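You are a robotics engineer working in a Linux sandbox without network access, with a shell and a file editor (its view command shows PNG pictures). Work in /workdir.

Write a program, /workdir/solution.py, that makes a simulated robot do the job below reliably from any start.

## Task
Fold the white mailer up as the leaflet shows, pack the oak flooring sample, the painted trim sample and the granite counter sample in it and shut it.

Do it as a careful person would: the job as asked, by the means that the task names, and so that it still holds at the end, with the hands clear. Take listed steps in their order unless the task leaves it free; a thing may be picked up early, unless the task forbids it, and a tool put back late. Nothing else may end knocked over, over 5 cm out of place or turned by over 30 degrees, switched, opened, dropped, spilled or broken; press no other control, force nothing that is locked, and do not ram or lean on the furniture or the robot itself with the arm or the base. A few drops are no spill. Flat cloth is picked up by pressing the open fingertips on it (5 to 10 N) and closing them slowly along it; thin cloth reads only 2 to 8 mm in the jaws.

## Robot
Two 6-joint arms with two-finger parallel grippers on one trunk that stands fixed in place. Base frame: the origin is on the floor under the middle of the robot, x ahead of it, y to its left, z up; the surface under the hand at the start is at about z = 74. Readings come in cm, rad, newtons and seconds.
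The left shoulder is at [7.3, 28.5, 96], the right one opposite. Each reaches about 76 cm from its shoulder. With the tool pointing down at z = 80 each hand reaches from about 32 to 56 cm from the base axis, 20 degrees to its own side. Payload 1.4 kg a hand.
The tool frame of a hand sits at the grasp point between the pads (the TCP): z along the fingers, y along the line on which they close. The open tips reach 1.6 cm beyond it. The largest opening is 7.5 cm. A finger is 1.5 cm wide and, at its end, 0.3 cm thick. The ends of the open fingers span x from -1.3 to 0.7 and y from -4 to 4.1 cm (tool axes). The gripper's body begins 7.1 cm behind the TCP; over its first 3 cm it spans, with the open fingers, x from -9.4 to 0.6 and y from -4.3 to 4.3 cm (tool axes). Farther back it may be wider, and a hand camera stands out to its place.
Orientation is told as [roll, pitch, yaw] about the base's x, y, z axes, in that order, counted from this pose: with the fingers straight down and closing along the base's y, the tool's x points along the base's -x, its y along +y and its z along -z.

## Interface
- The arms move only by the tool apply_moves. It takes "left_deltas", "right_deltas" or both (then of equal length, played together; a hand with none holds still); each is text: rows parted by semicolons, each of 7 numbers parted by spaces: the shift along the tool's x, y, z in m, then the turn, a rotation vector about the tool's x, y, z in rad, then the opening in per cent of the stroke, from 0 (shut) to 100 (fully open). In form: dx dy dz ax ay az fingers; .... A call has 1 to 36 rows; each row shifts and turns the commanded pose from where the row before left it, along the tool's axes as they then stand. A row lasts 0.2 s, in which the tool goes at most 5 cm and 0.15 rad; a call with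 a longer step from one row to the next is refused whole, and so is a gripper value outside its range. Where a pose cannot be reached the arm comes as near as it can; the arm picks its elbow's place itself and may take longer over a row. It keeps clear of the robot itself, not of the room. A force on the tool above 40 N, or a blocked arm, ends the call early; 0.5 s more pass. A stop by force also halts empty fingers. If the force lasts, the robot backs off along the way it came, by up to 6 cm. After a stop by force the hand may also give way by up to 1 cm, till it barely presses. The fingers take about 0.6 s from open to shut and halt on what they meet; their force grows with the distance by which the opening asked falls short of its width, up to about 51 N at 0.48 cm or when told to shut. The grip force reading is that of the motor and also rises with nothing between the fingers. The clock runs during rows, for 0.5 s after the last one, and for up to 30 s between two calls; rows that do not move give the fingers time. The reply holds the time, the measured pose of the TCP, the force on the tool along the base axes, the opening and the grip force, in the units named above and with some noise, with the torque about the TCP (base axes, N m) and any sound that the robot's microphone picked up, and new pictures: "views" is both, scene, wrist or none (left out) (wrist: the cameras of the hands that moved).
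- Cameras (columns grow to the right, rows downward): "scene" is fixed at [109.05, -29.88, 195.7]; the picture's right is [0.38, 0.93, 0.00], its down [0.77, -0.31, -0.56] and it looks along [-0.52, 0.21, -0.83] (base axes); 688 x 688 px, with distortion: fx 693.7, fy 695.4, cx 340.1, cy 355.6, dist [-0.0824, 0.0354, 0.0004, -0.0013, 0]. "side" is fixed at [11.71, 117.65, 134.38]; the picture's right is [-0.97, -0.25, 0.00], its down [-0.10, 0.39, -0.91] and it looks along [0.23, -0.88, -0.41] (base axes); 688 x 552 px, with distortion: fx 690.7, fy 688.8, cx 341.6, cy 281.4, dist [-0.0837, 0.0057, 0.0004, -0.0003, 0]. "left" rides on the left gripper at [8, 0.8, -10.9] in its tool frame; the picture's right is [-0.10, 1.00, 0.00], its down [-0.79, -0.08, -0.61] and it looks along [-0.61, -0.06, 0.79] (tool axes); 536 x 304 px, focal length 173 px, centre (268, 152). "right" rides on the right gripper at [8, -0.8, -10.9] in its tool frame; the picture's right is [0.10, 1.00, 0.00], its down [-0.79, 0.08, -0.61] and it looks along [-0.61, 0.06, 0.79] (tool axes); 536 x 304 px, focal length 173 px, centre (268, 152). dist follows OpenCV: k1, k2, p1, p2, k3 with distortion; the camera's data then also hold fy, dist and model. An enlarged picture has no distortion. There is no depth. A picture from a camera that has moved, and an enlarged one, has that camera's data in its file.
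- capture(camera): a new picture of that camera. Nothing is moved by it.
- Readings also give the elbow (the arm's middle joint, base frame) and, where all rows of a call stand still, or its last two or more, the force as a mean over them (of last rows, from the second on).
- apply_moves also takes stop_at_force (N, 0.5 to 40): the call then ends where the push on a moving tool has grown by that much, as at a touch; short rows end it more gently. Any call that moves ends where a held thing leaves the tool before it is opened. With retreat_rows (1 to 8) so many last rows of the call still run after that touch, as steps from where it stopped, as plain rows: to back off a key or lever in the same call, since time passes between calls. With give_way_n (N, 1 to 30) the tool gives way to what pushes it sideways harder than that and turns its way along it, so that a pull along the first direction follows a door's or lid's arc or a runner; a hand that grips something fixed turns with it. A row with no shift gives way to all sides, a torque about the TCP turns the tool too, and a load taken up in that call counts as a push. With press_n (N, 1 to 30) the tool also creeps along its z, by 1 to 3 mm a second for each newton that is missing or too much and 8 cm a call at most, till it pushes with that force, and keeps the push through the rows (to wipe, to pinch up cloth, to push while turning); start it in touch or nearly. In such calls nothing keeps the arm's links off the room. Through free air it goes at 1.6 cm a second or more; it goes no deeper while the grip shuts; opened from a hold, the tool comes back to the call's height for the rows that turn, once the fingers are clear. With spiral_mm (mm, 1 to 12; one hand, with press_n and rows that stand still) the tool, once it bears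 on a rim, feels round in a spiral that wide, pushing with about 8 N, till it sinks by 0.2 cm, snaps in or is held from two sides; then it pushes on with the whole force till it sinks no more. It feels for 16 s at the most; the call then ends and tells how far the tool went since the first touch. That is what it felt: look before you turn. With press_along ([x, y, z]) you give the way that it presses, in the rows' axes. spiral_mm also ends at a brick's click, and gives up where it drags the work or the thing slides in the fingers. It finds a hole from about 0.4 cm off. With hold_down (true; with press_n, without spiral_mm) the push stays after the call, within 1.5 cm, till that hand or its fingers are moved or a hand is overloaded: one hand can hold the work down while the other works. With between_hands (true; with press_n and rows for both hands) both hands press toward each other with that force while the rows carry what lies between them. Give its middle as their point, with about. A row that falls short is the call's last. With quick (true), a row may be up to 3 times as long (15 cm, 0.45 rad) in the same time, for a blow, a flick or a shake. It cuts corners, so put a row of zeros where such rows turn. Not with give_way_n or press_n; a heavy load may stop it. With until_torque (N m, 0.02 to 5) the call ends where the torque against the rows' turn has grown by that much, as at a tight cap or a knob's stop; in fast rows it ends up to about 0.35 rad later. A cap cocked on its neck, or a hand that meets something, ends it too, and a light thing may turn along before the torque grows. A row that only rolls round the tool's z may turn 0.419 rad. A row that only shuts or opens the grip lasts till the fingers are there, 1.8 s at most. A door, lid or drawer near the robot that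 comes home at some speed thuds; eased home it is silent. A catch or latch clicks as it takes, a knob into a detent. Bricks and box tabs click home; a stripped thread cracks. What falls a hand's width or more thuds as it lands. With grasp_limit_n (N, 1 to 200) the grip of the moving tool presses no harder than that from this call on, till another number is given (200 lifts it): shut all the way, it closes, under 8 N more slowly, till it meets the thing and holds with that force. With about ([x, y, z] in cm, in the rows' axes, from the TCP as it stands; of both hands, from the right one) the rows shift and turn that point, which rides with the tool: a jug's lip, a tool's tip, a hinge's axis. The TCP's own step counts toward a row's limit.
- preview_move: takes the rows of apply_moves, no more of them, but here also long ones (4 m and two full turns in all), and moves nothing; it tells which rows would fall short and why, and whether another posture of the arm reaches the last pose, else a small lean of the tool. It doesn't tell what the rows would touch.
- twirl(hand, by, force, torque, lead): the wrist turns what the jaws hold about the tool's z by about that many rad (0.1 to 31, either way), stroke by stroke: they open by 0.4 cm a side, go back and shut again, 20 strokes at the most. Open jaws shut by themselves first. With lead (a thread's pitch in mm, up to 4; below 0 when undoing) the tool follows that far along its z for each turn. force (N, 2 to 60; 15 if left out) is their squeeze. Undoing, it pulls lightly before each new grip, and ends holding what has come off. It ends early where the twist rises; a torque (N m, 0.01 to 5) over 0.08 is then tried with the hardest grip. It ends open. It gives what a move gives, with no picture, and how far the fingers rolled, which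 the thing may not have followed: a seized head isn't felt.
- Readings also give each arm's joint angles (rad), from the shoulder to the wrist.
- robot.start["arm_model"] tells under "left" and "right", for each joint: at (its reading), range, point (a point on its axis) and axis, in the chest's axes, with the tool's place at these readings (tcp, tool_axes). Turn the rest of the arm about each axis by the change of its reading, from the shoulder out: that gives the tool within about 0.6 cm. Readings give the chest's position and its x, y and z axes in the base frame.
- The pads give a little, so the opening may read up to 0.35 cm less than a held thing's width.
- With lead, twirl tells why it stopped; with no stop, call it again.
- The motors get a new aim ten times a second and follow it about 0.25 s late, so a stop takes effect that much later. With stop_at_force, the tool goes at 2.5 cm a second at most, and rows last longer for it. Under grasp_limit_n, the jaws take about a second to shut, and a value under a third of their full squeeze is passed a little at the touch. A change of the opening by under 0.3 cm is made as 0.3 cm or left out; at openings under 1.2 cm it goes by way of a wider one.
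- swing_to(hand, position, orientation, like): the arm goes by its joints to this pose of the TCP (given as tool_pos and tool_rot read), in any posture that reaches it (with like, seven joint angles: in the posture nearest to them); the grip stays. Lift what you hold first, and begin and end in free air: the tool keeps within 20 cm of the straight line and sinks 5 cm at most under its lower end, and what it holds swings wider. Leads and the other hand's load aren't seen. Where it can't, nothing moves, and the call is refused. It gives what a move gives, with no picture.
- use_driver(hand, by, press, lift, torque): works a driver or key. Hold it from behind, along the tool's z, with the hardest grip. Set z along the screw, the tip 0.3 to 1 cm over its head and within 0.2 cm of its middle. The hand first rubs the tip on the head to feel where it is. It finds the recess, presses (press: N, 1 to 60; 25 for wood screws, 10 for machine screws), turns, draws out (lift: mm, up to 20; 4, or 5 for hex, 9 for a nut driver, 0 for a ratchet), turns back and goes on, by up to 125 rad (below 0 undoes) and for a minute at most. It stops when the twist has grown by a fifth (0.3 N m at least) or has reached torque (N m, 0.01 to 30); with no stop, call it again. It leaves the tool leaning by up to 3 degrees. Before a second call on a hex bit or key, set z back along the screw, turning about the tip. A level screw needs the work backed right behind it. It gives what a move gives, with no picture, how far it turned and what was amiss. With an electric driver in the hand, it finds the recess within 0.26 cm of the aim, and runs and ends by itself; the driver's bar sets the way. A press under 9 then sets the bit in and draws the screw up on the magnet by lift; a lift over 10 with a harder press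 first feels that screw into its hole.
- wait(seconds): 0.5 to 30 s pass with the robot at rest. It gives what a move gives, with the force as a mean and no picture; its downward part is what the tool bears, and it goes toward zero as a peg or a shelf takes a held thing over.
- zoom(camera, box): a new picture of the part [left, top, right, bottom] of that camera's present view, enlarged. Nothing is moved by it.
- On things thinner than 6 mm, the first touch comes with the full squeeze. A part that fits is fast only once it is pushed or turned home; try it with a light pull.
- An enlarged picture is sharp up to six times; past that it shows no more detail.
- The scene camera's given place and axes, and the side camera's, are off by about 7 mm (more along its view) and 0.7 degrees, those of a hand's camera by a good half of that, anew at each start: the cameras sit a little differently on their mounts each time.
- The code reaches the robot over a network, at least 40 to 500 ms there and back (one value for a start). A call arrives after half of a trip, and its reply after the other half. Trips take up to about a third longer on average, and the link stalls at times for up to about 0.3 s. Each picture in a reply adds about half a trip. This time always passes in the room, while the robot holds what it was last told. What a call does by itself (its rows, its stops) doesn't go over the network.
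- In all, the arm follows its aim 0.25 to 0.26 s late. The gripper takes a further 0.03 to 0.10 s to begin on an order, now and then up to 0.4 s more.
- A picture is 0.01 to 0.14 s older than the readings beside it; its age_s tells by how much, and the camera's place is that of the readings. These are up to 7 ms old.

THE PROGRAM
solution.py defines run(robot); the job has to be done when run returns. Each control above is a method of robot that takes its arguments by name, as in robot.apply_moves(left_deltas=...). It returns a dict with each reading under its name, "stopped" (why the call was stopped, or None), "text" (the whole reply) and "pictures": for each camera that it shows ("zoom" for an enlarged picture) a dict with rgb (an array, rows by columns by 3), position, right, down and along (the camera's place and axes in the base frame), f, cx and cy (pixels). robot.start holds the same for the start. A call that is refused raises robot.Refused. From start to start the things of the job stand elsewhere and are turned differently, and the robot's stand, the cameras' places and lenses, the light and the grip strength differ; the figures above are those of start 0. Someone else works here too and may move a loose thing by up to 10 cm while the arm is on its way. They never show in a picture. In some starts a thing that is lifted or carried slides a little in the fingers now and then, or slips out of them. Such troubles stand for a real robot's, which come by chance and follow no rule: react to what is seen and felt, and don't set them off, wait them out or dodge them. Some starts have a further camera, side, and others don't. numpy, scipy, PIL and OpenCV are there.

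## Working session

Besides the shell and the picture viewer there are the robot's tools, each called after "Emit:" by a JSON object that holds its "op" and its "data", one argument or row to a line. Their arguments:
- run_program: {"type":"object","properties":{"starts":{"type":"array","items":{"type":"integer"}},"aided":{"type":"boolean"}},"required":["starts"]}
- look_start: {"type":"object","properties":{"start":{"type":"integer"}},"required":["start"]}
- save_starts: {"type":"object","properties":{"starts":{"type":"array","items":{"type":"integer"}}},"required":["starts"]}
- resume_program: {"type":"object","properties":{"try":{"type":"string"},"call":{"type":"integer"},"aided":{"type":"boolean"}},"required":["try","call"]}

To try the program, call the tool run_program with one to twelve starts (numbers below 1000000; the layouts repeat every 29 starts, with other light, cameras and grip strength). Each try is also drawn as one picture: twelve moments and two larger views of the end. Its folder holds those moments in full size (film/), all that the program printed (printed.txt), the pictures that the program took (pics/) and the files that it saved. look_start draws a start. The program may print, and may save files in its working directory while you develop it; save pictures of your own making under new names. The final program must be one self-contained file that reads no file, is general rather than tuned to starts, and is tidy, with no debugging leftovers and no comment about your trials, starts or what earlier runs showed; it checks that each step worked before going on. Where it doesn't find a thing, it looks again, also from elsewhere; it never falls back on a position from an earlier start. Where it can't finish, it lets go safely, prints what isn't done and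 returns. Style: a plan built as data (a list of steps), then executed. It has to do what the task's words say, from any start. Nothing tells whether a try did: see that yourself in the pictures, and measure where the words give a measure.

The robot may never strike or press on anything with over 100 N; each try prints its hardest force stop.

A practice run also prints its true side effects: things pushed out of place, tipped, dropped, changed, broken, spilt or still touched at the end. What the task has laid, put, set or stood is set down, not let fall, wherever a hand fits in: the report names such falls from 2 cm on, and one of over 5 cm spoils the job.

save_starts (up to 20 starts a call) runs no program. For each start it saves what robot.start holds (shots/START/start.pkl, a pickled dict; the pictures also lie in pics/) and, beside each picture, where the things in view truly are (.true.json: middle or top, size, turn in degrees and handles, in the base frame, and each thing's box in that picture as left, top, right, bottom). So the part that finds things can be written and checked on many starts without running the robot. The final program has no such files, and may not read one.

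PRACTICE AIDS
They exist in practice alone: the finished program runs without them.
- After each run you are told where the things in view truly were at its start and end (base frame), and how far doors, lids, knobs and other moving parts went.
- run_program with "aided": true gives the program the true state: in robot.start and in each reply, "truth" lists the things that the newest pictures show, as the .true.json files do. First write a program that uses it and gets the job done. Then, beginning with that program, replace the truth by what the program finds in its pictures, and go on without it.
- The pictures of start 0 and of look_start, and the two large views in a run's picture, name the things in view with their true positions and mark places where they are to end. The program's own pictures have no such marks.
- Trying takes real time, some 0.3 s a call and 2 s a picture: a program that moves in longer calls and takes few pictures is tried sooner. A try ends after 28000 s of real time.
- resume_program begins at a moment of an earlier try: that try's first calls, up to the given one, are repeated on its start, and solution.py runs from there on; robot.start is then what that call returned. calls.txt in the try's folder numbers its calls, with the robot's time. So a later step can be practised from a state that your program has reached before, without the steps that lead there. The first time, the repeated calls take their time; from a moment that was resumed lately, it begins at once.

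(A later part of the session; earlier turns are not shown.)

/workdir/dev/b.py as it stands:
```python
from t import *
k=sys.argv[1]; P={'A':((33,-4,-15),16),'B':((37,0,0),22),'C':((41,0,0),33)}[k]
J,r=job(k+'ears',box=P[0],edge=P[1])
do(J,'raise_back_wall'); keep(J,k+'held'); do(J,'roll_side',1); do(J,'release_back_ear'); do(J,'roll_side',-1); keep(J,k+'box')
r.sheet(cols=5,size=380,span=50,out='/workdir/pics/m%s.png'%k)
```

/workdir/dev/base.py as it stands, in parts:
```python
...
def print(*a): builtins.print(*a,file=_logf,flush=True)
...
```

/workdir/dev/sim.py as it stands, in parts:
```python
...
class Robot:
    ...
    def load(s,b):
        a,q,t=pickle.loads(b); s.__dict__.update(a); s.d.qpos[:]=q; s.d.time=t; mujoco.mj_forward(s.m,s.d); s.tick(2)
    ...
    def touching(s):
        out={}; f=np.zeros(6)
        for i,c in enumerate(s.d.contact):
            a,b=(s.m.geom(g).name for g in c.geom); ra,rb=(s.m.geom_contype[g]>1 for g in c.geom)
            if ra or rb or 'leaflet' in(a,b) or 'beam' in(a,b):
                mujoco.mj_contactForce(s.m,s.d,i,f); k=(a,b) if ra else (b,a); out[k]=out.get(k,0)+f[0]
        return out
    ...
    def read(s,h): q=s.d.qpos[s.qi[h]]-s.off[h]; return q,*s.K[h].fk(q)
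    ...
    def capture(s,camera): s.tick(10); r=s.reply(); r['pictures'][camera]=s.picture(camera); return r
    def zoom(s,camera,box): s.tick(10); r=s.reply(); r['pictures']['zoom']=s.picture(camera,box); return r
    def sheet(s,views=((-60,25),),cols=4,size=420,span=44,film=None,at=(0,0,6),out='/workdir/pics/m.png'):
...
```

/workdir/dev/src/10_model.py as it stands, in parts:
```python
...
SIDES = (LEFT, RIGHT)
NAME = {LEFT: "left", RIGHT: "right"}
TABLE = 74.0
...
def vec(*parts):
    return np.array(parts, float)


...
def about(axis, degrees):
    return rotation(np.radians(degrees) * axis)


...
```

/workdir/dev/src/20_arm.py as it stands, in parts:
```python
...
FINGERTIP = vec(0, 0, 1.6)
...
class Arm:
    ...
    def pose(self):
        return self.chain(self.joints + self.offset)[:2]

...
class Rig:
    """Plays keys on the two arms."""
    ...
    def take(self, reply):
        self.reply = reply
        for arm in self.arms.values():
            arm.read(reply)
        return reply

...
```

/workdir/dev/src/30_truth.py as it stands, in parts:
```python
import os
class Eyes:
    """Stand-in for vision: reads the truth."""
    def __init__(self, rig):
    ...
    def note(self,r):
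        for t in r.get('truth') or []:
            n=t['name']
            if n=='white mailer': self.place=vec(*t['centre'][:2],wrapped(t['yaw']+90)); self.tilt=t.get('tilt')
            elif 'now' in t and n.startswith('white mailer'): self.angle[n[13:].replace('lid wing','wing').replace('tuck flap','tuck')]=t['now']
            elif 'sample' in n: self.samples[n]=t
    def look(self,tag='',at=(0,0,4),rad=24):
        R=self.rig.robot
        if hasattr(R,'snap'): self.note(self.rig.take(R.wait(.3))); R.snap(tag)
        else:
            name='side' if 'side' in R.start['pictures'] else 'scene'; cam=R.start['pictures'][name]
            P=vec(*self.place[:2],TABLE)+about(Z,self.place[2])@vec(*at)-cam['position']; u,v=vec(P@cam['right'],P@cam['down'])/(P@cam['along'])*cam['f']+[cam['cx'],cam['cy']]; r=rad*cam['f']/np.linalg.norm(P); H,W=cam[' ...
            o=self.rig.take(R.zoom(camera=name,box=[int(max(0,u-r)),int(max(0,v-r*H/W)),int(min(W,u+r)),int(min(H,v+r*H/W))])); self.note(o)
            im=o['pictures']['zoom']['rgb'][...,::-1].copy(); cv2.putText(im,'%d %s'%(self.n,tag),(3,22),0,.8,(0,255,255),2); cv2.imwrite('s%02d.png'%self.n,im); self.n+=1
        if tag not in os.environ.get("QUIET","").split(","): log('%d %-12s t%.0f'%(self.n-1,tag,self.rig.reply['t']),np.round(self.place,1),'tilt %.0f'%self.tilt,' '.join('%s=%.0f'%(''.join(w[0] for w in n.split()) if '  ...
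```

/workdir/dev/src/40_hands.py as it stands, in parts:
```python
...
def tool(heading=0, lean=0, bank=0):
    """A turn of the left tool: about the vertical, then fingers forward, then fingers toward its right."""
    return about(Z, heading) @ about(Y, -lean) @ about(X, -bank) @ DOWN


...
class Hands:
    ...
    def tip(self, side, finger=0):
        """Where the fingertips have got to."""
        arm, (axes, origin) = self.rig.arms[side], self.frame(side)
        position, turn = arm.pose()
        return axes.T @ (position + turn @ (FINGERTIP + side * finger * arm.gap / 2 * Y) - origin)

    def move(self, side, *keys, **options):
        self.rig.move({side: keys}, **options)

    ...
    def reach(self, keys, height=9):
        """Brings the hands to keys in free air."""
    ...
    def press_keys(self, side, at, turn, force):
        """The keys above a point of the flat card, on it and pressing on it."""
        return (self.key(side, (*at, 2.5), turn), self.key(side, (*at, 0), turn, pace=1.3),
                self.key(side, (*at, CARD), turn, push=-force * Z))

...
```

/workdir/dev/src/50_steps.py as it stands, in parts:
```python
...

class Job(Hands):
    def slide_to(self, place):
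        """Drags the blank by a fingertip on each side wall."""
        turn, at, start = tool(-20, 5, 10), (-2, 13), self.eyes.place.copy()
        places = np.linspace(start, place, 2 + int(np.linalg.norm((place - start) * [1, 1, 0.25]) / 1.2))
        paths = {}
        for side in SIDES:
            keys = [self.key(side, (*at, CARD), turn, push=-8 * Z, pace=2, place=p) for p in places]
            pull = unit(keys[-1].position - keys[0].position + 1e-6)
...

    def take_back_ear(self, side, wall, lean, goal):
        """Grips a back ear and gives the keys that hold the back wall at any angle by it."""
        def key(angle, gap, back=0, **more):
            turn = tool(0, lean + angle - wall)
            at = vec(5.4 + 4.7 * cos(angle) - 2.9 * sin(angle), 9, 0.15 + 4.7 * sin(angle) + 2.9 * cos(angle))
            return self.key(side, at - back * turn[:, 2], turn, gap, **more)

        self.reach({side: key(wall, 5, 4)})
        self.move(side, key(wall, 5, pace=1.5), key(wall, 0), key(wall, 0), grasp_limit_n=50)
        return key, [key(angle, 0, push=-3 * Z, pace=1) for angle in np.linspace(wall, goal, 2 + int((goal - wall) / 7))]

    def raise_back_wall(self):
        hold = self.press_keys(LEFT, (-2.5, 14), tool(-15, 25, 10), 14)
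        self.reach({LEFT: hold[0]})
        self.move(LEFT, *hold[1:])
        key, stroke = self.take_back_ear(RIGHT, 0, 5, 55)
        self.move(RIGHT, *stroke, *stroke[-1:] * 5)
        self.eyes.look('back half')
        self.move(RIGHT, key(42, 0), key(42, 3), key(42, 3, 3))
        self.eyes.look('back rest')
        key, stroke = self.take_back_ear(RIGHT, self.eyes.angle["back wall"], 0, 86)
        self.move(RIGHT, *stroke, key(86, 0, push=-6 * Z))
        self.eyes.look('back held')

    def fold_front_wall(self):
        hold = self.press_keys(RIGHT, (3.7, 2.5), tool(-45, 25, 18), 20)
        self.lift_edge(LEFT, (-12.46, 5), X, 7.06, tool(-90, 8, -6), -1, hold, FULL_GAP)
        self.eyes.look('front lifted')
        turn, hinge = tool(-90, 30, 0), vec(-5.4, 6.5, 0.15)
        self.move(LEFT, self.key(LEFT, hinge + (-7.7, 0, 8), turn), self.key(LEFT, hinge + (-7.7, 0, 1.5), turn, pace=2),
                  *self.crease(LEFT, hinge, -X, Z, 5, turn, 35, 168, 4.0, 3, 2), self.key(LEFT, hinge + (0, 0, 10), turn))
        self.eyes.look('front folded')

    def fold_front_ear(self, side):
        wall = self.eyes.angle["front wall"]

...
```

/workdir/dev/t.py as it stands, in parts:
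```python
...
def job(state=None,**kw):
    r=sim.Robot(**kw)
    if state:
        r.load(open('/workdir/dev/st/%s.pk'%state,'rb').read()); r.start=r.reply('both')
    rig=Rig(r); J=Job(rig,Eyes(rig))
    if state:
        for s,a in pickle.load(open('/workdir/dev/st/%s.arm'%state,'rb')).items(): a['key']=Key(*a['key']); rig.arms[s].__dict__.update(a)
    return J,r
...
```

```bash
cd /workdir/dev && python3 - <<'E'
s=open('src/50_steps.py').read()
a=s.index('    def take_back_ear'); b=s.index('    def fold_front_wall')
s=s[:a]+'''    def raise_back_wall(self):
        """Pinches the right back ear lightly, so that it swivels in the jaws, and draws the wall up by it."""
        def key(angle, gap, back=0, **more):
            turn = tool(0, 12 + 0.4 * angle)
            at = vec(5.4 + 4.6 * cos(angle) - 3.7 * sin(angle), 9, 0.15 + 4.6 * sin(angle) + 3.7 * cos(angle))
            return self.key(RIGHT, at + (0.9 - back) * turn[:, 2], turn, gap, **more)

        def stroke(start, end):
            return [key(angle, 0, push=3 * vec(-sin(angle + 39), 0, cos(angle + 39)) - 1.5 * Z, pace=1)
                    for angle in np.linspace(start, end, 2 + int((end - start) / 7))]

        hold = self.press_keys(LEFT, (-2.5, 14), tool(-15, 25, 10), 14)
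        self.reach({LEFT: hold[0], RIGHT: key(0, 5, 4)})
        self.rig.move({LEFT: hold[1:], RIGHT: [key(0, 5, pace=1.5)]})
        self.move(RIGHT, key(0, 0), key(0, 0), grasp_limit_n=GRIP)
        self.eyes.look('ear held')
        self.move(RIGHT, *stroke(0, 45))
        self.eyes.look('back half')
        self.move(RIGHT, *stroke(45, 88))
        self.eyes.look('back up')
        self.move(RIGHT, key(88, 0, push=-3 * X - 5 * Z), grasp_limit_n=50)
        self.eyes.look('back held')

'''+s[b:]
s=s.replace("class Job(Hands):","GRIP = 12\n\n\nclass Job(Hands):")
open('src/50_steps.py','w').write(s)
E
python3 b.py B > B.txt 2>&1 & python3 b.py C; wait; cat B.txt
```

```text
-1 ear held     t124 [43.   0.1 -3.6] tilt 0 fw=88 lfe=86 lbe=88 lwt=9 liw=23 rfe=85 rbe=90 rwt=9 riw=23
-1 back half    t126 [41.2 -0.2 -9.4] tilt 2 fw=88 bw=18 lfe=86 lbe=88 lwt=9 liw=23 rfe=85 rbe=88 rwt=9 riw=23
-1 back up      t129 [ 38.8  -0.2 -17.7] tilt 0 fw=88 bw=37 lfe=86 lbe=88 lwt=9 liw=23 rfe=85 rbe=90 rwt=9 riw=23
-1 back held    t131 [ 36.8   0.6 -23.7] tilt 0 fw=88 bw=39 lfe=86 lbe=88 lwt=9 liw=23 rfe=85 rbe=88 rwt=9 riw=23
== raise_back_wall () 14s {'d': 6.4, 'a': 'lrail', 'b': 'rpbase', 't': 118.6} lblade>floor 20 lblade>outerL 25 rpad>bearR 37
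TROUBLE the left hand fell short ['row 16 q [0.12 1.35 0.43 1.54 0.8  0.81] margin -0.00']
== roll_side (1,) 5s {'d': 7.2, 'a': 'rcam', 'b': 'beam', 't': 135.4} lblade>outerL 19 rpad>bearR 46
-1 ear let go   t138 [ 30.7   1.1 -13.1] tilt 17 fw=88 bw=18 lfe=86 lbe=88 lwt=9 liw=23 rfe=85 rbe=88 rwt=9 riw=23
== release_back_ear () 2s {'d': 6.1, 'a': 'rcam', 'b': 'beam', 't': 136.9} rpad>bearR 31
-1 outer up     t149 [ 32.3   7.4 -16.4] tilt 17 fw=88 bw=18 lfe=86 lbe=88 lwt=9 liw=23 rfe=85 rbe=88 rwt=9 riw=23
-1 inner down   t153 [ 32.1   7.4 -16.5] tilt 7 fw=88 bw=17 lfe=86 lbe=88 lwt=9 liw=23 rfe=85 rbe=88 rwt=9 riw=23
-1 pinched      t155 [ 31.5   7.9 -13.8] tilt 7 fw=86 bw=17 lfe=86 lbe=88 lwt=9 liw=23 rfe=87 rbe=88 rwt=9 riw=23
== roll_side (-1,) 17s {'d': -0.8, 'a': 'rcam', 'b': 'beam', 't': 141.2} rblade>innerR 1 rcam>beam 13 rpad>fearR 35
-1 ear held     t123 [38.9  0.1 -3.2] tilt 0 fw=88 lfe=86 lbe=89 lwt=9 liw=23 rfe=85 rbe=90 rwt=9 riw=22
-1 back half    t126 [37.2 -0.2 -9.1] tilt 2 fw=88 bw=18 lfe=86 lbe=89 lwt=9 liw=23 rfe=85 rbe=88 rwt=9 riw=22
-1 back up      t129 [ 34.8  -0.2 -17.3] tilt 0 fw=88 bw=38 lfe=86 lbe=89 lwt=9 liw=23 rfe=85 rbe=90 rwt=9 riw=22
-1 back held    t131 [ 32.8   0.5 -23.2] tilt 0 fw=88 bw=39 lfe=86 lbe=89 lwt=9 liw=23 rfe=85 rbe=88 rwt=9 riw=22
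== raise_back_wall () 14s {'d': 6.6, 'a': 'rw2', 'b': 'beam', 't': 129.8} lblade>floor 21 lblade>outerL 25 rpad>bearR 35
-1 outer up     t142 [ 25.4   1.1 -14. ] tilt 0 fw=96 bw=30 lfe=86 lbe=89 lwt=9 liw=23 rfe=85 rbe=93 rwt=9 riw=22
-1 inner down   t146 [ 25.4   1.1 -14.1] tilt 0 fw=96 bw=30 lfe=86 lbe=89 lwt=9 liw=23 rfe=85 rbe=93 rwt=9 riw=22
-1 pinched      t148 [ 25.4   1.2 -14.2] tilt 1 fw=96 bw=30 lfe=89 lbe=89 lwt=9 liw=23 rfe=85 rbe=93 rwt=9 riw=22
== roll_side (1,) 17s {'d': -0.2, 'a': 'lw2', 'b': 'beam', 't': 147.2} lblade>outerL 21 rpad>bearR 47 rcam>front 13 lpad>fearL 35
-1 ear let go   t150 [ 25.1   0.9 -17.2] tilt 2 fw=96 bw=17 lfe=86 lbe=89 lwt=9 liw=23 rfe=85 rbe=89 rwt=9 riw=22
== release_back_ear () 2s {'d': -0.3, 'a': 'lw2', 'b': 'beam', 't': 148.5} lpad>fearL 36 rpad>bearR 35
TROUBLE force right 47 []
== roll_side (-1,) 5s {'d': -0.8, 'a': 'rcam', 'b': 'beam', 't': 153.7} lpad>fearL 99 rcam>beam 40
```

View /workdir/pics/mB.png

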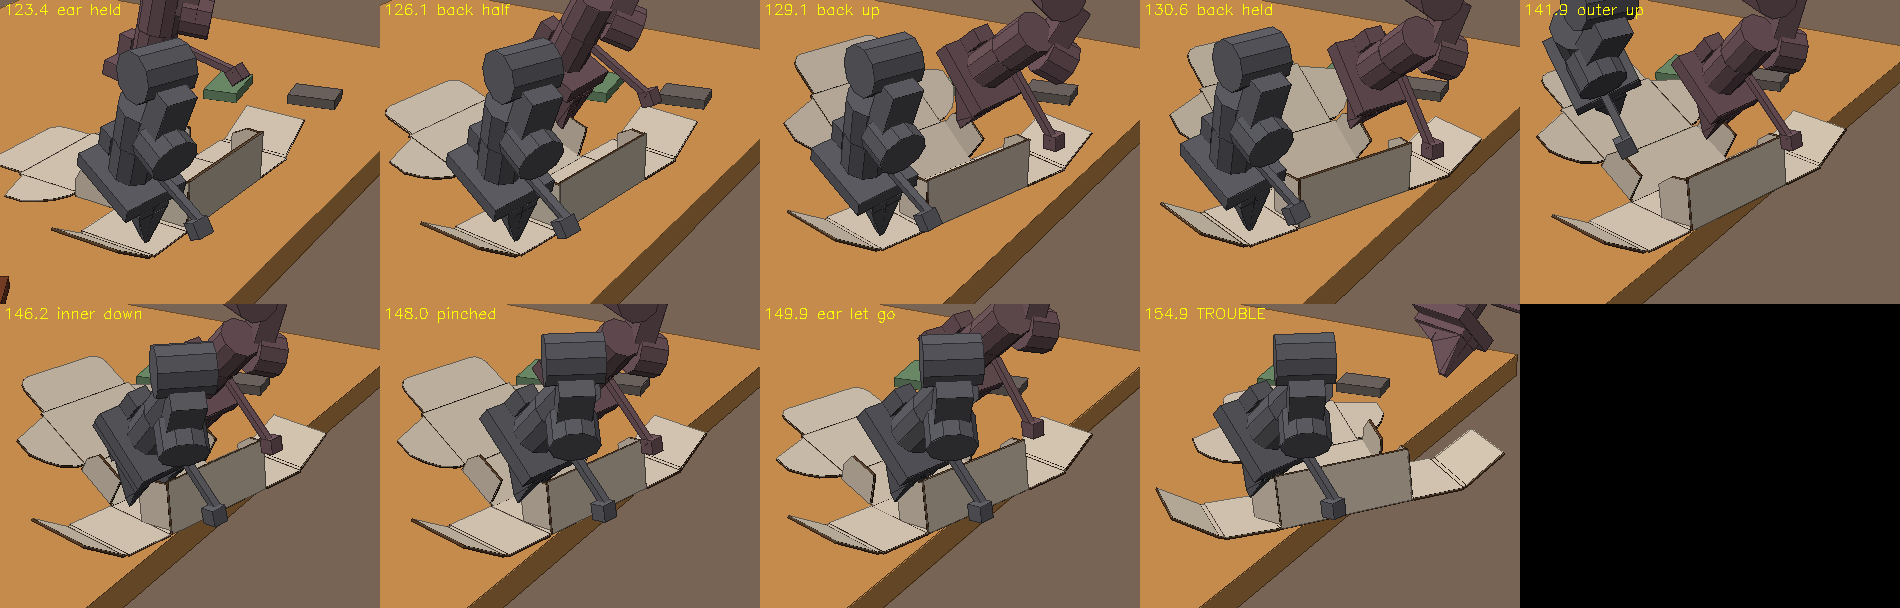

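```bash
cd /workdir/dev && python3 - <<'E'
s=open('src/50_steps.py').read()
a=s.index('    def raise_back_wall'); b=s.index('    def fold_front_wall')
s=s[:a]+'''    def take_back_ear(self, side, wall, lean, goal):
        """Grips a back ear and gives the keys that hold the back wall at any angle by it."""
        def key(angle, gap, back=0, **more):
            turn = tool(0, lean + angle - wall)
            along, out = (4.2, 1.6) if wall < 20 else (3.4, 2.3)
            at = vec(5.4 + along * cos(angle) - out * sin(angle), 9, 0.15 + along * sin(angle) + out * cos(angle))
            return self.key(side, at - back * turn[:, 2], turn, gap, **more)

        self.reach({side: key(wall, 4, 5)})
        self.move(side, key(wall, 4, pace=1.5), key(wall, 0), key(wall, 0), grasp_limit_n=60)
        return key, [key(angle, 0, push=-(2 + angle / 20) * Z, pace=1) for angle in np.linspace(wall, goal, 2 + int((goal - wall) / 7))]

    def raise_back_wall(self):
        hold = self.press_keys(RIGHT, (-1.5, 13.5), tool(-15, 15, 10), 12)
        self.reach({RIGHT: hold[0]})
        self.move(RIGHT, *hold[1:])
        left, stroke = self.take_back_ear(LEFT, 0, 5, 42)
        self.move(LEFT, *stroke)
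        self.eyes.look('back half')
        right, stroke = self.take_back_ear(RIGHT, self.eyes.angle["back wall"], 4, 88)
        self.eyes.look('both')
        self.move(LEFT, left(42, 0), left(42, 4), left(42, 4, 6))
        self.eyes.look('left off')
        self.move(RIGHT, *stroke)
        self.eyes.look('back held')

'''+s[b:]
s=s.replace("GRIP = 12\n\n\n","")
open('src/50_steps.py','w').write(s)
E
python3 b.py B > B.txt 2>&1 & python3 b.py C; wait; cat B.txt
```

```text
-1 back half    t128 [41.   1.4 -4.4] tilt 0 fw=88 bw=37 lfe=86 lbe=92 lwt=9 liw=23 rfe=85 rbe=88 rwt=9 riw=23
-1 both         t134 [40.6  1.1 -4.4] tilt 0 fw=88 bw=36 lfe=86 lbe=92 lwt=9 liw=23 rfe=85 rbe=91 rwt=9 riw=23
-1 left off     t136 [40.5  1.1 -3.8] tilt 0 fw=88 bw=36 lfe=86 lbe=88 lwt=9 liw=23 rfe=85 rbe=91 rwt=9 riw=23
-1 back held    t139 [40.5  1.3 -3.4] tilt 0 fw=88 bw=87 lfe=86 lbe=88 lwt=9 liw=23 rfe=85 rbe=91 rwt=9 riw=23
== raise_back_wall () 22s {'d': 8.3, 'a': 'lrail', 'b': 'rrail', 't': 132.3} lblade>floor 23 rblade>outerR 32 lpad>bearL 128 lblade>back 8 rpad>bearR 36
-1 outer up     t150 [40.6  1.4 -3.5] tilt 0 fw=88 bw=88 lfe=88 lbe=88 low=82 lwt=15 liw=36 rfe=85 rbe=91 rwt=9 riw=23
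-1 inner down   t153 [40.8  1.4 -4.9] tilt 0 fw=88 bw=88 lfe=89 lbe=89 low=86 lwt=73 liw=68 rfe=85 rbe=90 rwt=9 riw=23
-1 pinched      t154 [40.8  1.4 -4.2] tilt 0 fw=88 bw=88 lfe=90 lbe=90 low=90 lwt=90 liw=90 rfe=85 rbe=90 rwt=9 riw=23
== roll_side (1,) 16s {'d': 8.7, 'a': 'lnblade', 'b': 'rrail', 't': 150.8} rpad>bearR 36 lweb>tuck 1 lbase>tuck 1 lblade>innerL 3 lpad>innerL 35 lpad>outerL 37
-1 ear let go   t157 [40.6  1.1 -4.4] tilt 0 fw=88 bw=85 lfe=90 lbe=90 low=90 lwt=90 liw=90 rfe=85 rbe=88 rwt=9 riw=23
== release_back_ear () 3s {'d': 7.9, 'a': 'rw2', 'b': 'beam', 't': 156.1} lpad>outerL 45 lpad>innerL 44 rpad>bearR 36
-1 outer up     t168 [40.6  1.5 -4.1] tilt 0 fw=88 bw=85 lfe=90 lbe=90 low=90 lwt=90 liw=90 rfe=87 rbe=88 row=74 rwt=18 riw=43
-1 inner down   t172 [41.4  2.2 -1.6] tilt 0 fw=88 bw=85 lfe=90 lbe=90 low=90 lwt=90 liw=91 rfe=90 rbe=90 row=90 rwt=51 riw=29
-1 pinched      t173 [41.6  2.3 -1.3] tilt 0 fw=88 bw=85 lfe=90 lbe=90 low=90 lwt=90 liw=91 rfe=92 rbe=91 row=90 rwt=89 riw=26
== roll_side (-1,) 16s {'d': 7.0, 'a': 'rw2', 'b': 'beam', 't': 157.3} lpad>outerL 42 lpad>innerL 42 rblade>innerR 2 rpad>topR 9 rblade>topR 15 rpad>innerR 8
-1 back half    t128 [37.6  1.  -2.8] tilt 7 fw=86 bw=36 lfe=86 lbe=91 lwt=9 liw=23 rfe=85 rbe=89 rwt=9 riw=22
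-1 both         t134 [37.7  0.5 -3.3] tilt 8 fw=83 bw=36 lid=-8 lfe=86 lbe=90 lwt=9 liw=23 rfe=85 rbe=91 rwt=9 riw=22
-1 left off     t136 [37.4  0.8 -3. ] tilt 6 fw=84 bw=38 lid=-8 lfe=86 lbe=89 lwt=9 liw=23 rfe=85 rbe=90 rwt=9 riw=22
-1 back held    t138 [36.9  1.7 -8.3] tilt 0 fw=85 bw=95 lid=-9 lfe=86 lbe=89 lwt=9 liw=23 rfe=85 rbe=84 rwt=9 riw=22
== raise_back_wall () 22s {'d': 8.0, 'a': 'lrail', 'b': 'rrail', 't': 131.7} lblade>floor 24 rblade>outerR 40 lpad>bearL 47 lblade>bearL 13 lcam>front 26 lblade>back 0 rpad>back 3 rweb>wingR 1 rbase>wingR 1 rbase>lid 2 rpad>bearR 41 lcam>fearL 29 rblade>back 3 rweb>lid 0 lpad>wingL 1
-1 outer up     t150 [ 40.3   2.6 -27.3] tilt 2 fw=85 bw=95 lid=-13 lfe=86 lbe=89 lwt=9 liw=23 rfe=85 rbe=65 row=3 rwt=9 riw=22 rw=-3
-1 inner down   t153 [ 40.5   2.6 -27.9] tilt 3 fw=85 bw=95 lid=-13 lfe=86 lbe=89 lwt=9 liw=23 rfe=85 rbe=64 row=3 rwt=9 riw=22 rw=-3
-1 pinched      t155 [ 40.5   2.7 -28.3] tilt 2 fw=84 bw=95 lid=-13 lfe=90 lbe=90 lwt=9 liw=23 rfe=85 rbe=63 row=2 rwt=9 riw=22 rw=-3
== roll_side (1,) 17s {'d': 6.3, 'a': 'rw3', 'b': 'beam', 't': 154.4} rpad>bearR 42 rbase>wingR 2 lbase>tuck 2 lweb>wingL 1 lpad>fearL 18 lpad>bearL 19
-1 ear let go   t158 [ 40.4   2.6 -27.5] tilt 1 fw=84 bw=95 lid=-8 lfe=90 lbe=90 lwt=9 liw=23 rfe=85 rbe=74 rwt=9 riw=22
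== release_back_ear () 3s {'d': 4.6, 'a': 'rw2', 'b': 'beam', 't': 157.1} lpad>fearL 26 lpad>bearL 23 rpad>bearR 39 rbase>wingR 1 rbase>fearR 1
-1 outer up     t169 [ 40.4   2.7 -27.4] tilt 0 fw=84 bw=95 lid=-8 lfe=90 lbe=90 lwt=9 liw=23 rfe=85 rbe=74 rwt=21 riw=24
-1 inner down   t172 [ 40.3   2.9 -27.3] tilt 1 fw=84 bw=95 lid=-8 lfe=90 lbe=90 lwt=9 liw=23 rfe=85 rbe=56 rwt=21 riw=24
-1 pinched      t174 [ 40.3   3.  -27.4] tilt 1 fw=84 bw=95 lid=-8 lfe=90 lbe=90 lwt=9 liw=23 rfe=89 rbe=71 rwt=21 riw=24
== roll_side (-1,) 16s {'d': -0.2, 'a': 'rcam', 'b': 'beam', 't': 161.5} lpad>fearL 26 lpad>bearL 23 rblade>innerR 2 rblade>bearR 5 rpad>fearR 35
```

View /workdir/pics/mB.png

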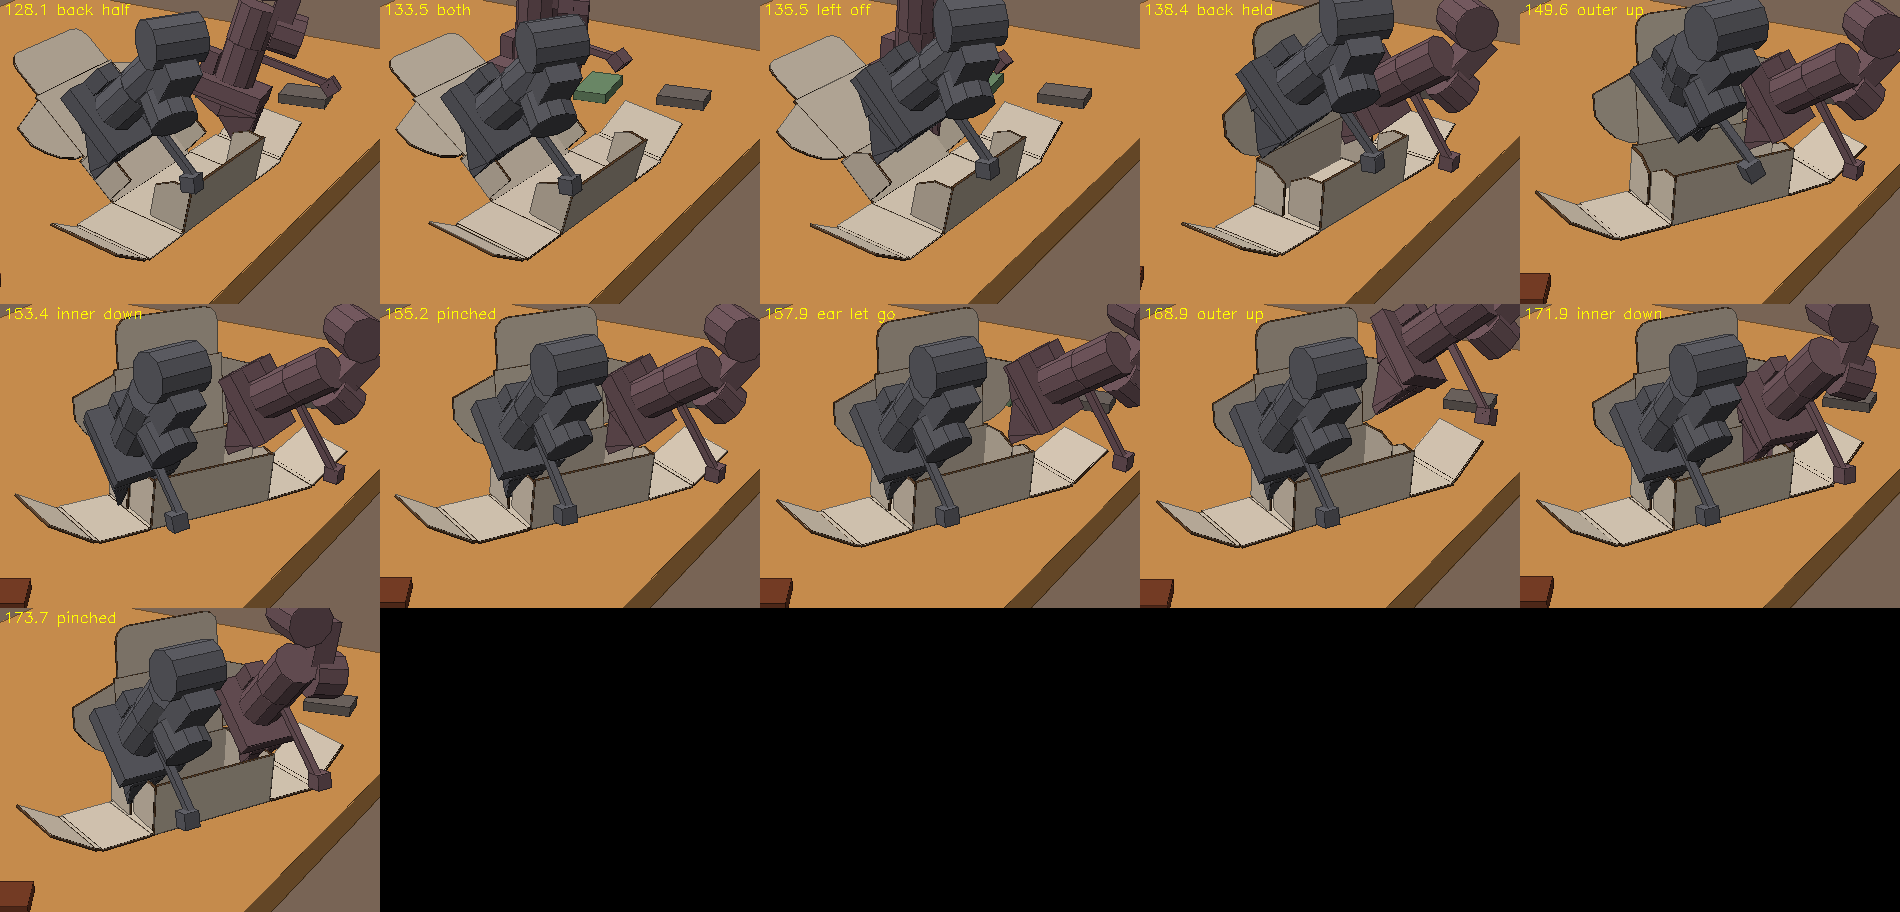

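```bash
cd /workdir/dev && cat > c.py <<'E'
from t import *
J,r=job('Bears',box=(37,0,0),edge=22)
hold = J.press_keys(RIGHT, (-1.5, 13.5), tool(-15, 15, 10), 12)
J.reach({RIGHT: hold[0]}); J.move(RIGHT, *hold[1:])
left, stroke = J.take_back_ear(LEFT, 0, 5, 42)
J.eyes.look('grip'); print(r.touching())
for k in stroke:
    J.move(LEFT,k); J.eyes.look('s'); print({k:round(v) for k,v in r.touching().items()}, J.tip(LEFT))
r.sheet(views=((-90,3),),cols=3,size=560,span=40)
E
python3 c.py
```

```text
-1 grip         t126 [39.3  0.4 -2.8] tilt 0 fw=88 bw=2 lfe=86 lbe=90 lwt=9 liw=23 rfe=85 rbe=89 rwt=9 riw=22
{('lppad', 'bearL'): np.float64(47.54928167249768), ('lpblade', 'bearL'): np.float64(0.0), ('lnpad', 'bearL'): np.float64(25.9758551147382), ('lnblade', 'bearL'): np.float64(0.0), ('rnblade', 'outerR'): np.float64(21.140250082827798)}
-1 s            t127 [39.3  0.9 -2.3] tilt 0 fw=88 bw=3 lfe=86 lbe=91 lwt=9 liw=23 rfe=85 rbe=89 rwt=9 riw=22
{('lppad', 'bearL'): 37, ('lpblade', 'bearL'): 0, ('lnpad', 'bearL'): 18, ('lnblade', 'bearL'): 0, ('rnblade', 'outerR'): 19} [9.84 8.99 1.1 ]
-1 s            t128 [38.7  0.7 -2.5] tilt 2 fw=88 bw=8 lfe=86 lbe=90 lwt=9 liw=23 rfe=85 rbe=89 rwt=9 riw=22
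{('lppad', 'bearL'): 37, ('lpblade', 'bearL'): 0, ('lnpad', 'bearL'): 35, ('lnblade', 'bearL'): 0, ('rnblade', 'outerR'): 23} [9.81 8.98 1.48]
-1 s            t130 [38.7  0.7 -2.5] tilt 2 fw=88 bw=14 lfe=86 lbe=90 lwt=9 liw=23 rfe=85 rbe=89 rwt=9 riw=22
{('lppad', 'bearL'): 35, ('lnpad', 'back'): 3, ('lnblade', 'back'): 0, ('lnpad', 'bearL'): 36, ('rnblade', 'outerR'): 19} [9.71 8.96 1.89]
-1 s            t131 [38.5  0.8 -2. ] tilt 1 fw=88 bw=19 lfe=86 lbe=90 lwt=9 liw=23 rfe=85 rbe=89 rwt=9 riw=22
{('lppad', 'bearL'): 36, ('lnpad', 'back'): 4, ('lnblade', 'back'): 3, ('lnpad', 'bearL'): 40, ('rnblade', 'outerR'): 10} [9.57 8.96 2.23]
-1 s            t132 [38.4  0.8 -1.5] tilt 1 fw=88 bw=25 lfe=86 lbe=90 lwt=9 liw=23 rfe=85 rbe=89 rwt=9 riw=22
{('lppad', 'bearL'): 36, ('lnpad', 'back'): 2, ('lnblade', 'back'): 4, ('lnpad', 'bearL'): 37, ('rnblade', 'outerR'): 17} [9.37 8.97 2.53]
-1 s            t133 [38.3  0.9 -1.2] tilt 1 fw=88 bw=31 lfe=86 lbe=90 lwt=9 liw=23 rfe=85 rbe=89 rwt=9 riw=22
{('lppad', 'bearL'): 36, ('lnblade', 'back'): 2, ('lnpad', 'bearL'): 35, ('rnblade', 'outerR'): 17} [9.14 8.98 2.84]
-1 s            t134 [38.1  0.9 -0.7] tilt 3 fw=88 bw=34 lfe=86 lbe=90 lwt=9 liw=23 rfe=85 rbe=89 rwt=9 riw=22
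{('lcam', 'front'): 10, ('lppad', 'bearL'): 34, ('lnpad', 'bearL'): 35, ('rnblade', 'outerR'): 20} [8.9  9.   3.47]
-1 s            t136 [38.1  0.9 -1.3] tilt 8 fw=86 bw=36 lfe=86 lbe=90 lwt=9 liw=23 rfe=85 rbe=89 rwt=9 riw=22
{('lcam', 'front'): 19, ('lppad', 'bearL'): 35, ('lnpad', 'bearL'): 31, ('rnblade', 'outerR'): 20} [8.43 9.   4.9 ]
```

View /workdir/pics/m.png

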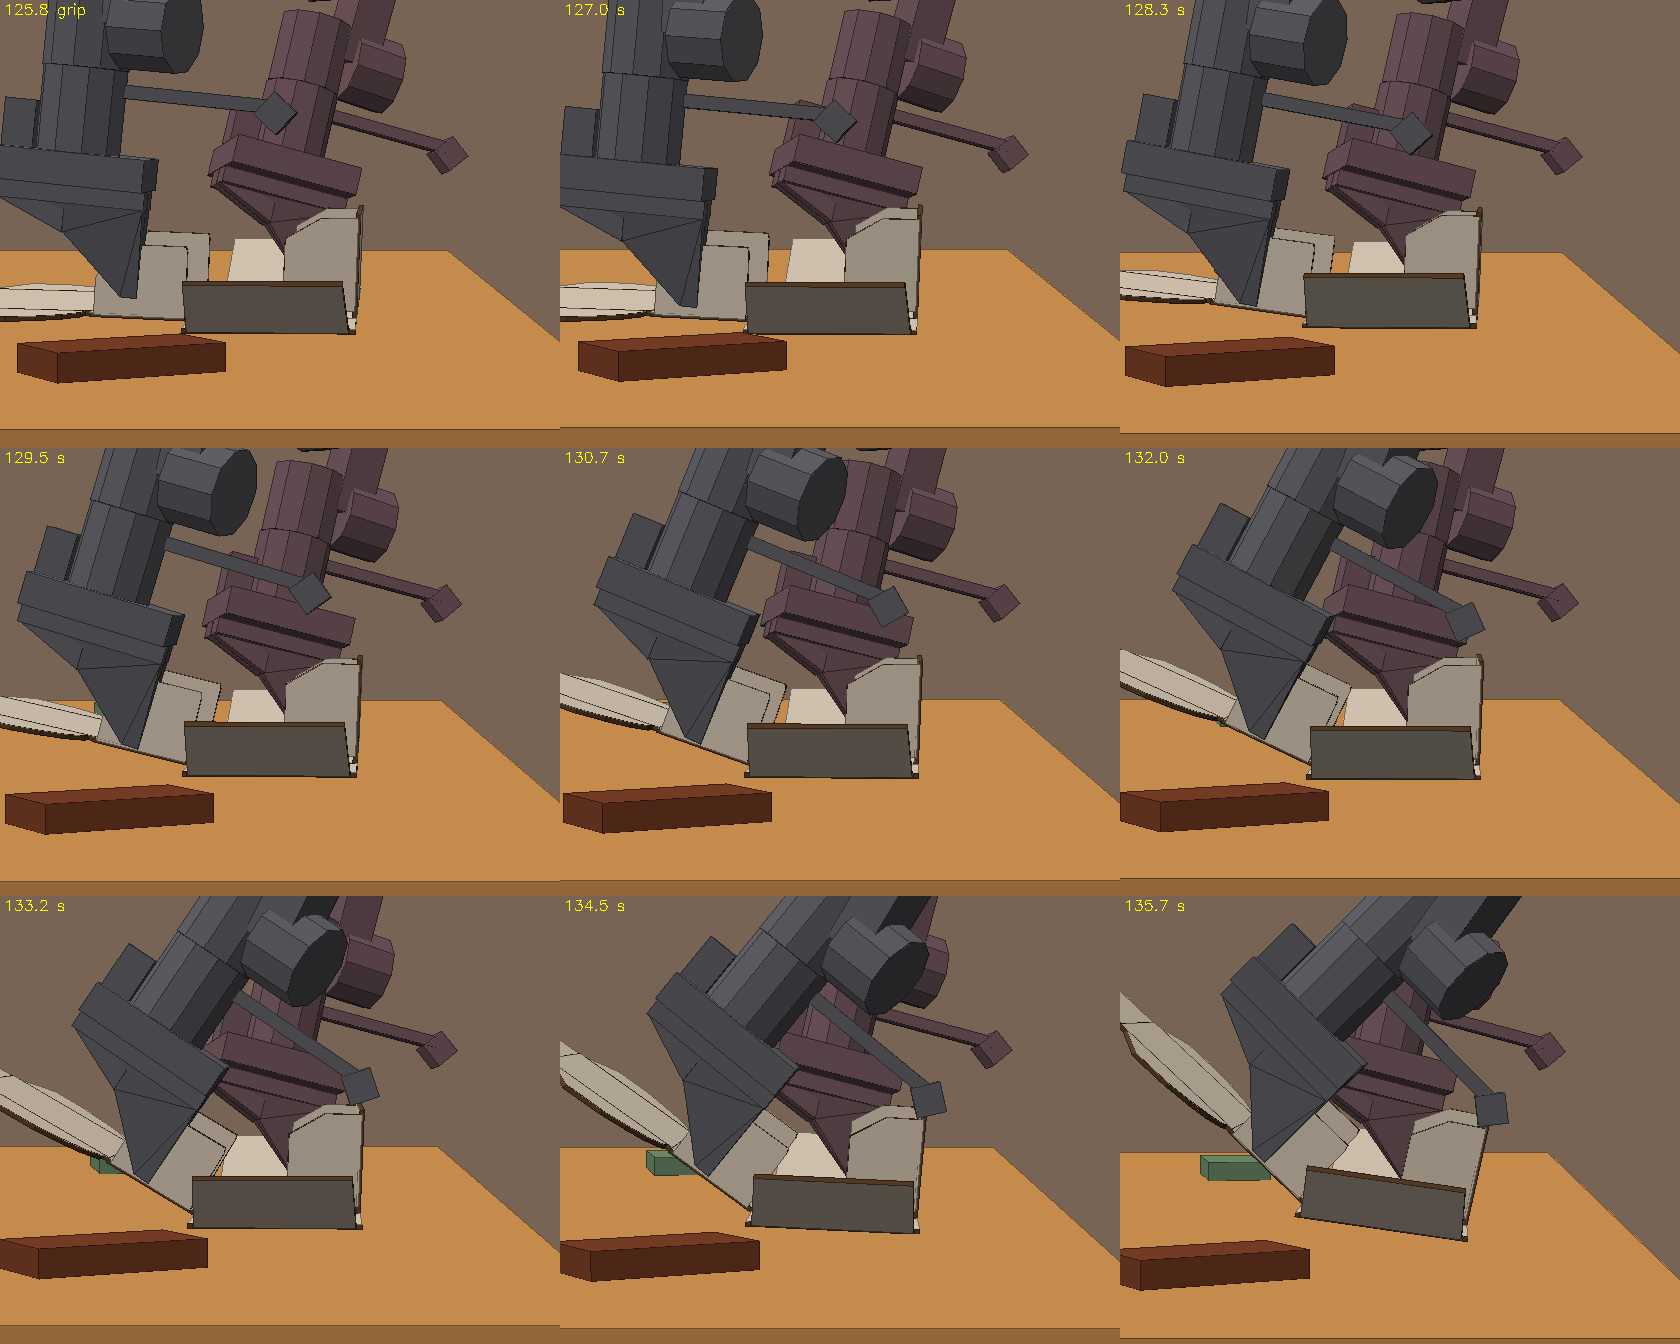

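```bash
cd /workdir/dev && sed -i 's/along, out = (4.2, 1.6) if wall < 20 else (3.4, 2.3)/along, out = 3.4, 2.4/' src/50_steps.py && mkdir -p exp && cat > exp/head.py <<'E'


import pickle, traceback
np.set_printoptions(suppress=True, precision=2, linewidth=200)
def log(*a):
    open('log.txt', 'a').write(' '.join(str(x) for x in a) + '\n')
STARTS = {0:(31.9,-15.1),1:(27.4,-9.0),2:(28.7,-6.6),3:(29.7,3.5),4:(31.4,-7.4),5:(41.1,-4.9),6:(46.6,-1.5),7:(36.2,-7.3),8:(27.7,2.4),9:(42.3,-3.1),10:(38.4,-13.7),11:(42.4,-3.4),12:(43.0,-4.9),13:(39.1,-1.0),14:(41.3,10.7),15:(27.5,-10.3),16:(44.5,0.8),17:(42.9,-3.2),18:(44.2,-13.9),19:(36.2,-24.5),20:(46.0,8.7),21:(42.6,-1.4),22:(42.2,9.3),23:(42.8,-4.4),24:(41.0,3.7),25:(39.4,3.9),26:(38.7,8.5),27:(33.1,4.4),28:(34.7,-6.1)}
def which(place): return min(STARTS, key=lambda s: np.hypot(*(vec(*STARTS[s]) - place[:2])))
class Tap:
    """Records every call."""
    def __init__(s, robot): s.r = robot; s.start = robot.start; s.Refused = robot.Refused; s.n = 0; s.rec = []; s.keep('start', {}, robot.start)
    def keep(s, name, kw, r):
        s.rec.append((name, kw, {k: v for k, v in r.items() if k != 'pictures'}, {c: {**p, 'rgb': cv2.imencode('.png', p['rgb'])[1]} for c, p in r.get('pictures', {}).items() if c != 'zoom'}))
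    def dump(s): pickle.dump(s.rec, open('rec.pkl', 'wb'))
    def __getattr__(s, name):
        f = getattr(s.r, name)
        def call(**kw):
            r = f(**kw); s.n += 1; s.keep(name, kw, r)
            extra = [l for l in r['text'].split('\n') if not l.startswith(('t:', 'left_', 'right_', 'chest', 'truth')) and 'pics/' not in l and l.strip()]
            if extra and name not in ('zoom', 'capture'): log('   call', s.n, '|'.join(extra)[:230])
            return r
        return call
def play(J, steps):
    for name, *a in steps:
        log('==', name, a, 'call', J.rig.robot.n)
        try: getattr(J, name)(*a)
        except Trouble as e:
            log('TROUBLE', e)
            for s in SIDES: log('   ', NAME[s], J.tip(s), J.rig.arms[s].force, J.rig.arms[s].joints)
            J.eyes.look('TROUBLE')
        J.rig.robot.dump()
E
cat > build.sh <<'E'
#!/bin/bash
# usage: build.sh exp/NAME.py   (aided experiment)
cd /workdir/dev; cat src/10_model.py src/20_arm.py src/30_truth.py src/40_hands.py src/5*.py exp/head.py $1 > ../solution.py; python3 -m py_compile ../solution.py && wc -l ../solution.py
E
chmod +x build.sh
python3 - <<'E'
s=open('/workdir/dev/src/30_truth.py').read()
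s=s.replace("""            o=self.rig.take(R.zoom(""","""            if tag in SHOOT:
                for c in ('left','right'): self.note(R.capture(camera=c))
            o=self.rig.take(R.zoom(""").replace("import os\n","import os\nSHOOT=('slid','front folded','released','inner lifted','back half','back held','pinched','ear let go')\n")
s=s.replace("""for n,a in self.angle.items() if abs(a)>2))""","""for n,a in self.angle.items() if abs(a)>2),*([] if hasattr(R,'snap') else ['\\n        ']+['%s tip %s gap %.2f F %s'%(NAME[s][0],np.round(about(Z,-self.place[2])@(a.pose()[0]+a.pose()[1]@FINGERTIP-vec(*self.place[:2],TABLE)),1),a.gap,np.round(a.force)) for s,a in self.rig.arms.items()]))""")
open('/workdir/dev/src/30_truth.py','w').write(s)
E
cat > exp/e11.py <<'E'
def run(robot):
    rig = Rig(Tap(robot)); J = Job(rig, Eyes(rig)); s = which(J.eyes.place); log('start', s, J.eyes.place)
    front = [('fold_front_wall',), ('fold_front_ear', 1), ('fold_front_ear', -1)]
    ears = [('fold_back_ear', 1), ('lift_inner_wall', 1), ('fold_back_ear', -1), ('lift_inner_wall', -1)]
    roll = [('raise_back_wall',), ('roll_side', 1), ('release_back_ear',), ('roll_side', -1)]
    plan = {24: [('slide_to', vec(40, 0, 0))] + front + ears + roll,
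            7: [('slide_to', vec(37, -2, -3))] + front + ears + roll,
            17: [('slide_to', vec(40, 0, 0))] + ears + roll,
            25: [('slide_to', vec(38, 0, -4))] + ears + roll,
            9: [('slide_to', vec(40, 0, 0))] + front + ears + roll,
            3: [('slide_to', vec(35, 0, -8))] + front + ears + roll}[s]
    try: play(J, plan)
    except Exception: log(traceback.format_exc())
    robot_ = rig.robot; robot_.dump()
E
./build.sh exp/e11.py; python3 - <<'E'
import pickle
d=pickle.load(open('/workdir/shots/24/start.pkl','rb')); print(d.keys()); print(d['text'][:1500])
E
(cd /workdir/dev; python3 b.py B | cut -c1-220)
```

```text
548 ../solution.py
dict_keys(['stopped', 'text', 't', 'left_tool_pos', 'left_tool_rot', 'left_force', 'left_wrist_torque', 'left_gripper_width', 'left_gripper_force', 'left_joint angles', 'left_elbow', 'right_tool_pos', 'right_tool_rot', 'right_force', 'right_wrist_torque', 'right_gripper_width', 'right_gripper_force', 'right_joint angles', 'right_elbow', 'chest position', 'chest axes', 'pictures', 'arm_model'])
t: 0.0
left_tool_pos: [25.58, 9.57, 102.03]
left_tool_rot: [-0.005, 0.002, 0.002]
left_force: [-0.2, 1.0, -0.1]
left_wrist_torque: [-0.02, 0.02, 0.03]
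left_gripper_width: 7.5
left_gripper_force: 0.0
left_joint angles: [0.702, 0.173, 0.0, 1.478, 1.489, 1.566, 0.703]
left_elbow: [10.99, 25.79, 122.02]
right_tool_pos: [30.25, -14.09, 98.06]
right_tool_rot: [-0.012, 0.005, 0.0]
right_force: [0.3, -0.2, -0.1]
right_wrist_torque: [-0.02, 0.02, -0.02]
right_gripper_width: 7.5
right_gripper_force: 0.0
right_joint angles: [0.511, 0.222, 0.0, 1.578, 1.353, 1.58, 0.511]
right_elbow: [12.79, -26.2, 121.8]
chest position: [-0.02, 0.02, 96.0]
chest axes: [[1.0, 0.0, 0.0], [0.0, 1.0, 0.0], [0.0, 0.0, 1.0]]
-1 back half    t128 [38.1  0.5 -2.7] tilt 0 fw=88 bw=39 lfe=86 lbe=90 lwt=9 liw=23 rfe=85 rbe=89 rwt=9 riw=22
-1 both         t134 [35.6  0.8 -3.8] tilt 2 fw=88 bw=34 lfe=86 lbe=91 lwt=9 liw=23 rfe=85 rbe=90 rwt=9 riw=22
-1 left off     t136 [35.2  0.7 -2.8] tilt 1 fw=88 bw=34 lfe=86 lbe=89 lwt=9 liw=23 rfe=85 rbe=90 rwt=9 riw=22
-1 back held    t139 [ 37.7   2.3 -11.1] tilt 0 fw=88 bw=83 lfe=86 lbe=89 lwt=9 liw=23 rfe=85 rbe=81 rwt=9 riw=22
== raise_back_wall () 22s {'d': 8.0, 'a': 'lcam', 'b': 'beam', 't': 137.8} lblade>floor 24 rblade>outerR 34 lpad>bearL 52 rpad>bearR 70 rpad>back 27 rblade>back 42
-1 outer up     t150 [ 38.1   2.4 -13.3] tilt 0 fw=88 bw=80 lfe=88 lbe=89 low=80 lwt=16 liw=38 rfe=85 rbe=79 rwt=9 riw=22
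-1 inner down   t153 [ 38.8   2.6 -17. ] tilt 0 fw=88 bw=79 lfe=89 lbe=89 low=88 lwt=62 liw=74 rfe=85 rbe=76 rwt=9 riw=22
-1 pinched      t155 [ 38.9   2.6 -17.1] tilt 0 fw=88 bw=79 lfe=90 lbe=90 low=90 lwt=61 liw=113 rfe=85 rbe=76 rwt=9 riw=22
== roll_side (1,) 16s {'d': 7.6, 'a': 'lcam', 'b': 'beam', 't': 139.0} rpad>bearR 42 rpad>back 14 lblade>innerL 2 lpad>innerL 31 lpad>topL 1 lpad>outerL 36
-1 ear let go   t158 [ 39.    2.2 -16.8] tilt 0 fw=88 bw=80 lfe=89 lbe=89 low=89 lwt=75 liw=99 rfe=85 rbe=82 rwt=9 riw=22
== release_back_ear () 3s {'d': 5.7, 'a': 'rw2', 'b': 'beam', 't': 156.7} lpad>outerL 37 lpad>innerL 35 rpad>back 4 rpad>bearR 35
-1 outer up     t169 [ 39.1   2.2 -16.6] tilt 0 fw=88 bw=83 lfe=90 lbe=90 low=90 lwt=86 liw=94 rfe=87 rbe=86 row=77 rwt=18 riw=42
-1 inner down   t172 [ 39.1   2.2 -16.7] tilt 0 fw=88 bw=84 lfe=90 lbe=90 low=90 lwt=89 liw=91 rfe=90 rbe=90 row=90 rwt=87 riw=53
-1 pinched      t174 [ 38.6   1.7 -18.3] tilt 0 fw=88 bw=84 lfe=90 lbe=90 low=90 lwt=90 liw=91 rfe=89 rbe=89 row=89 rwt=88 riw=67
== roll_side (-1,) 16s {'d': 4.1, 'a': 'rcam', 'b': 'beam', 't': 161.1} lpad>outerL 55 lpad>innerL 57 rblade>innerR 13 rpad>innerR 7
```

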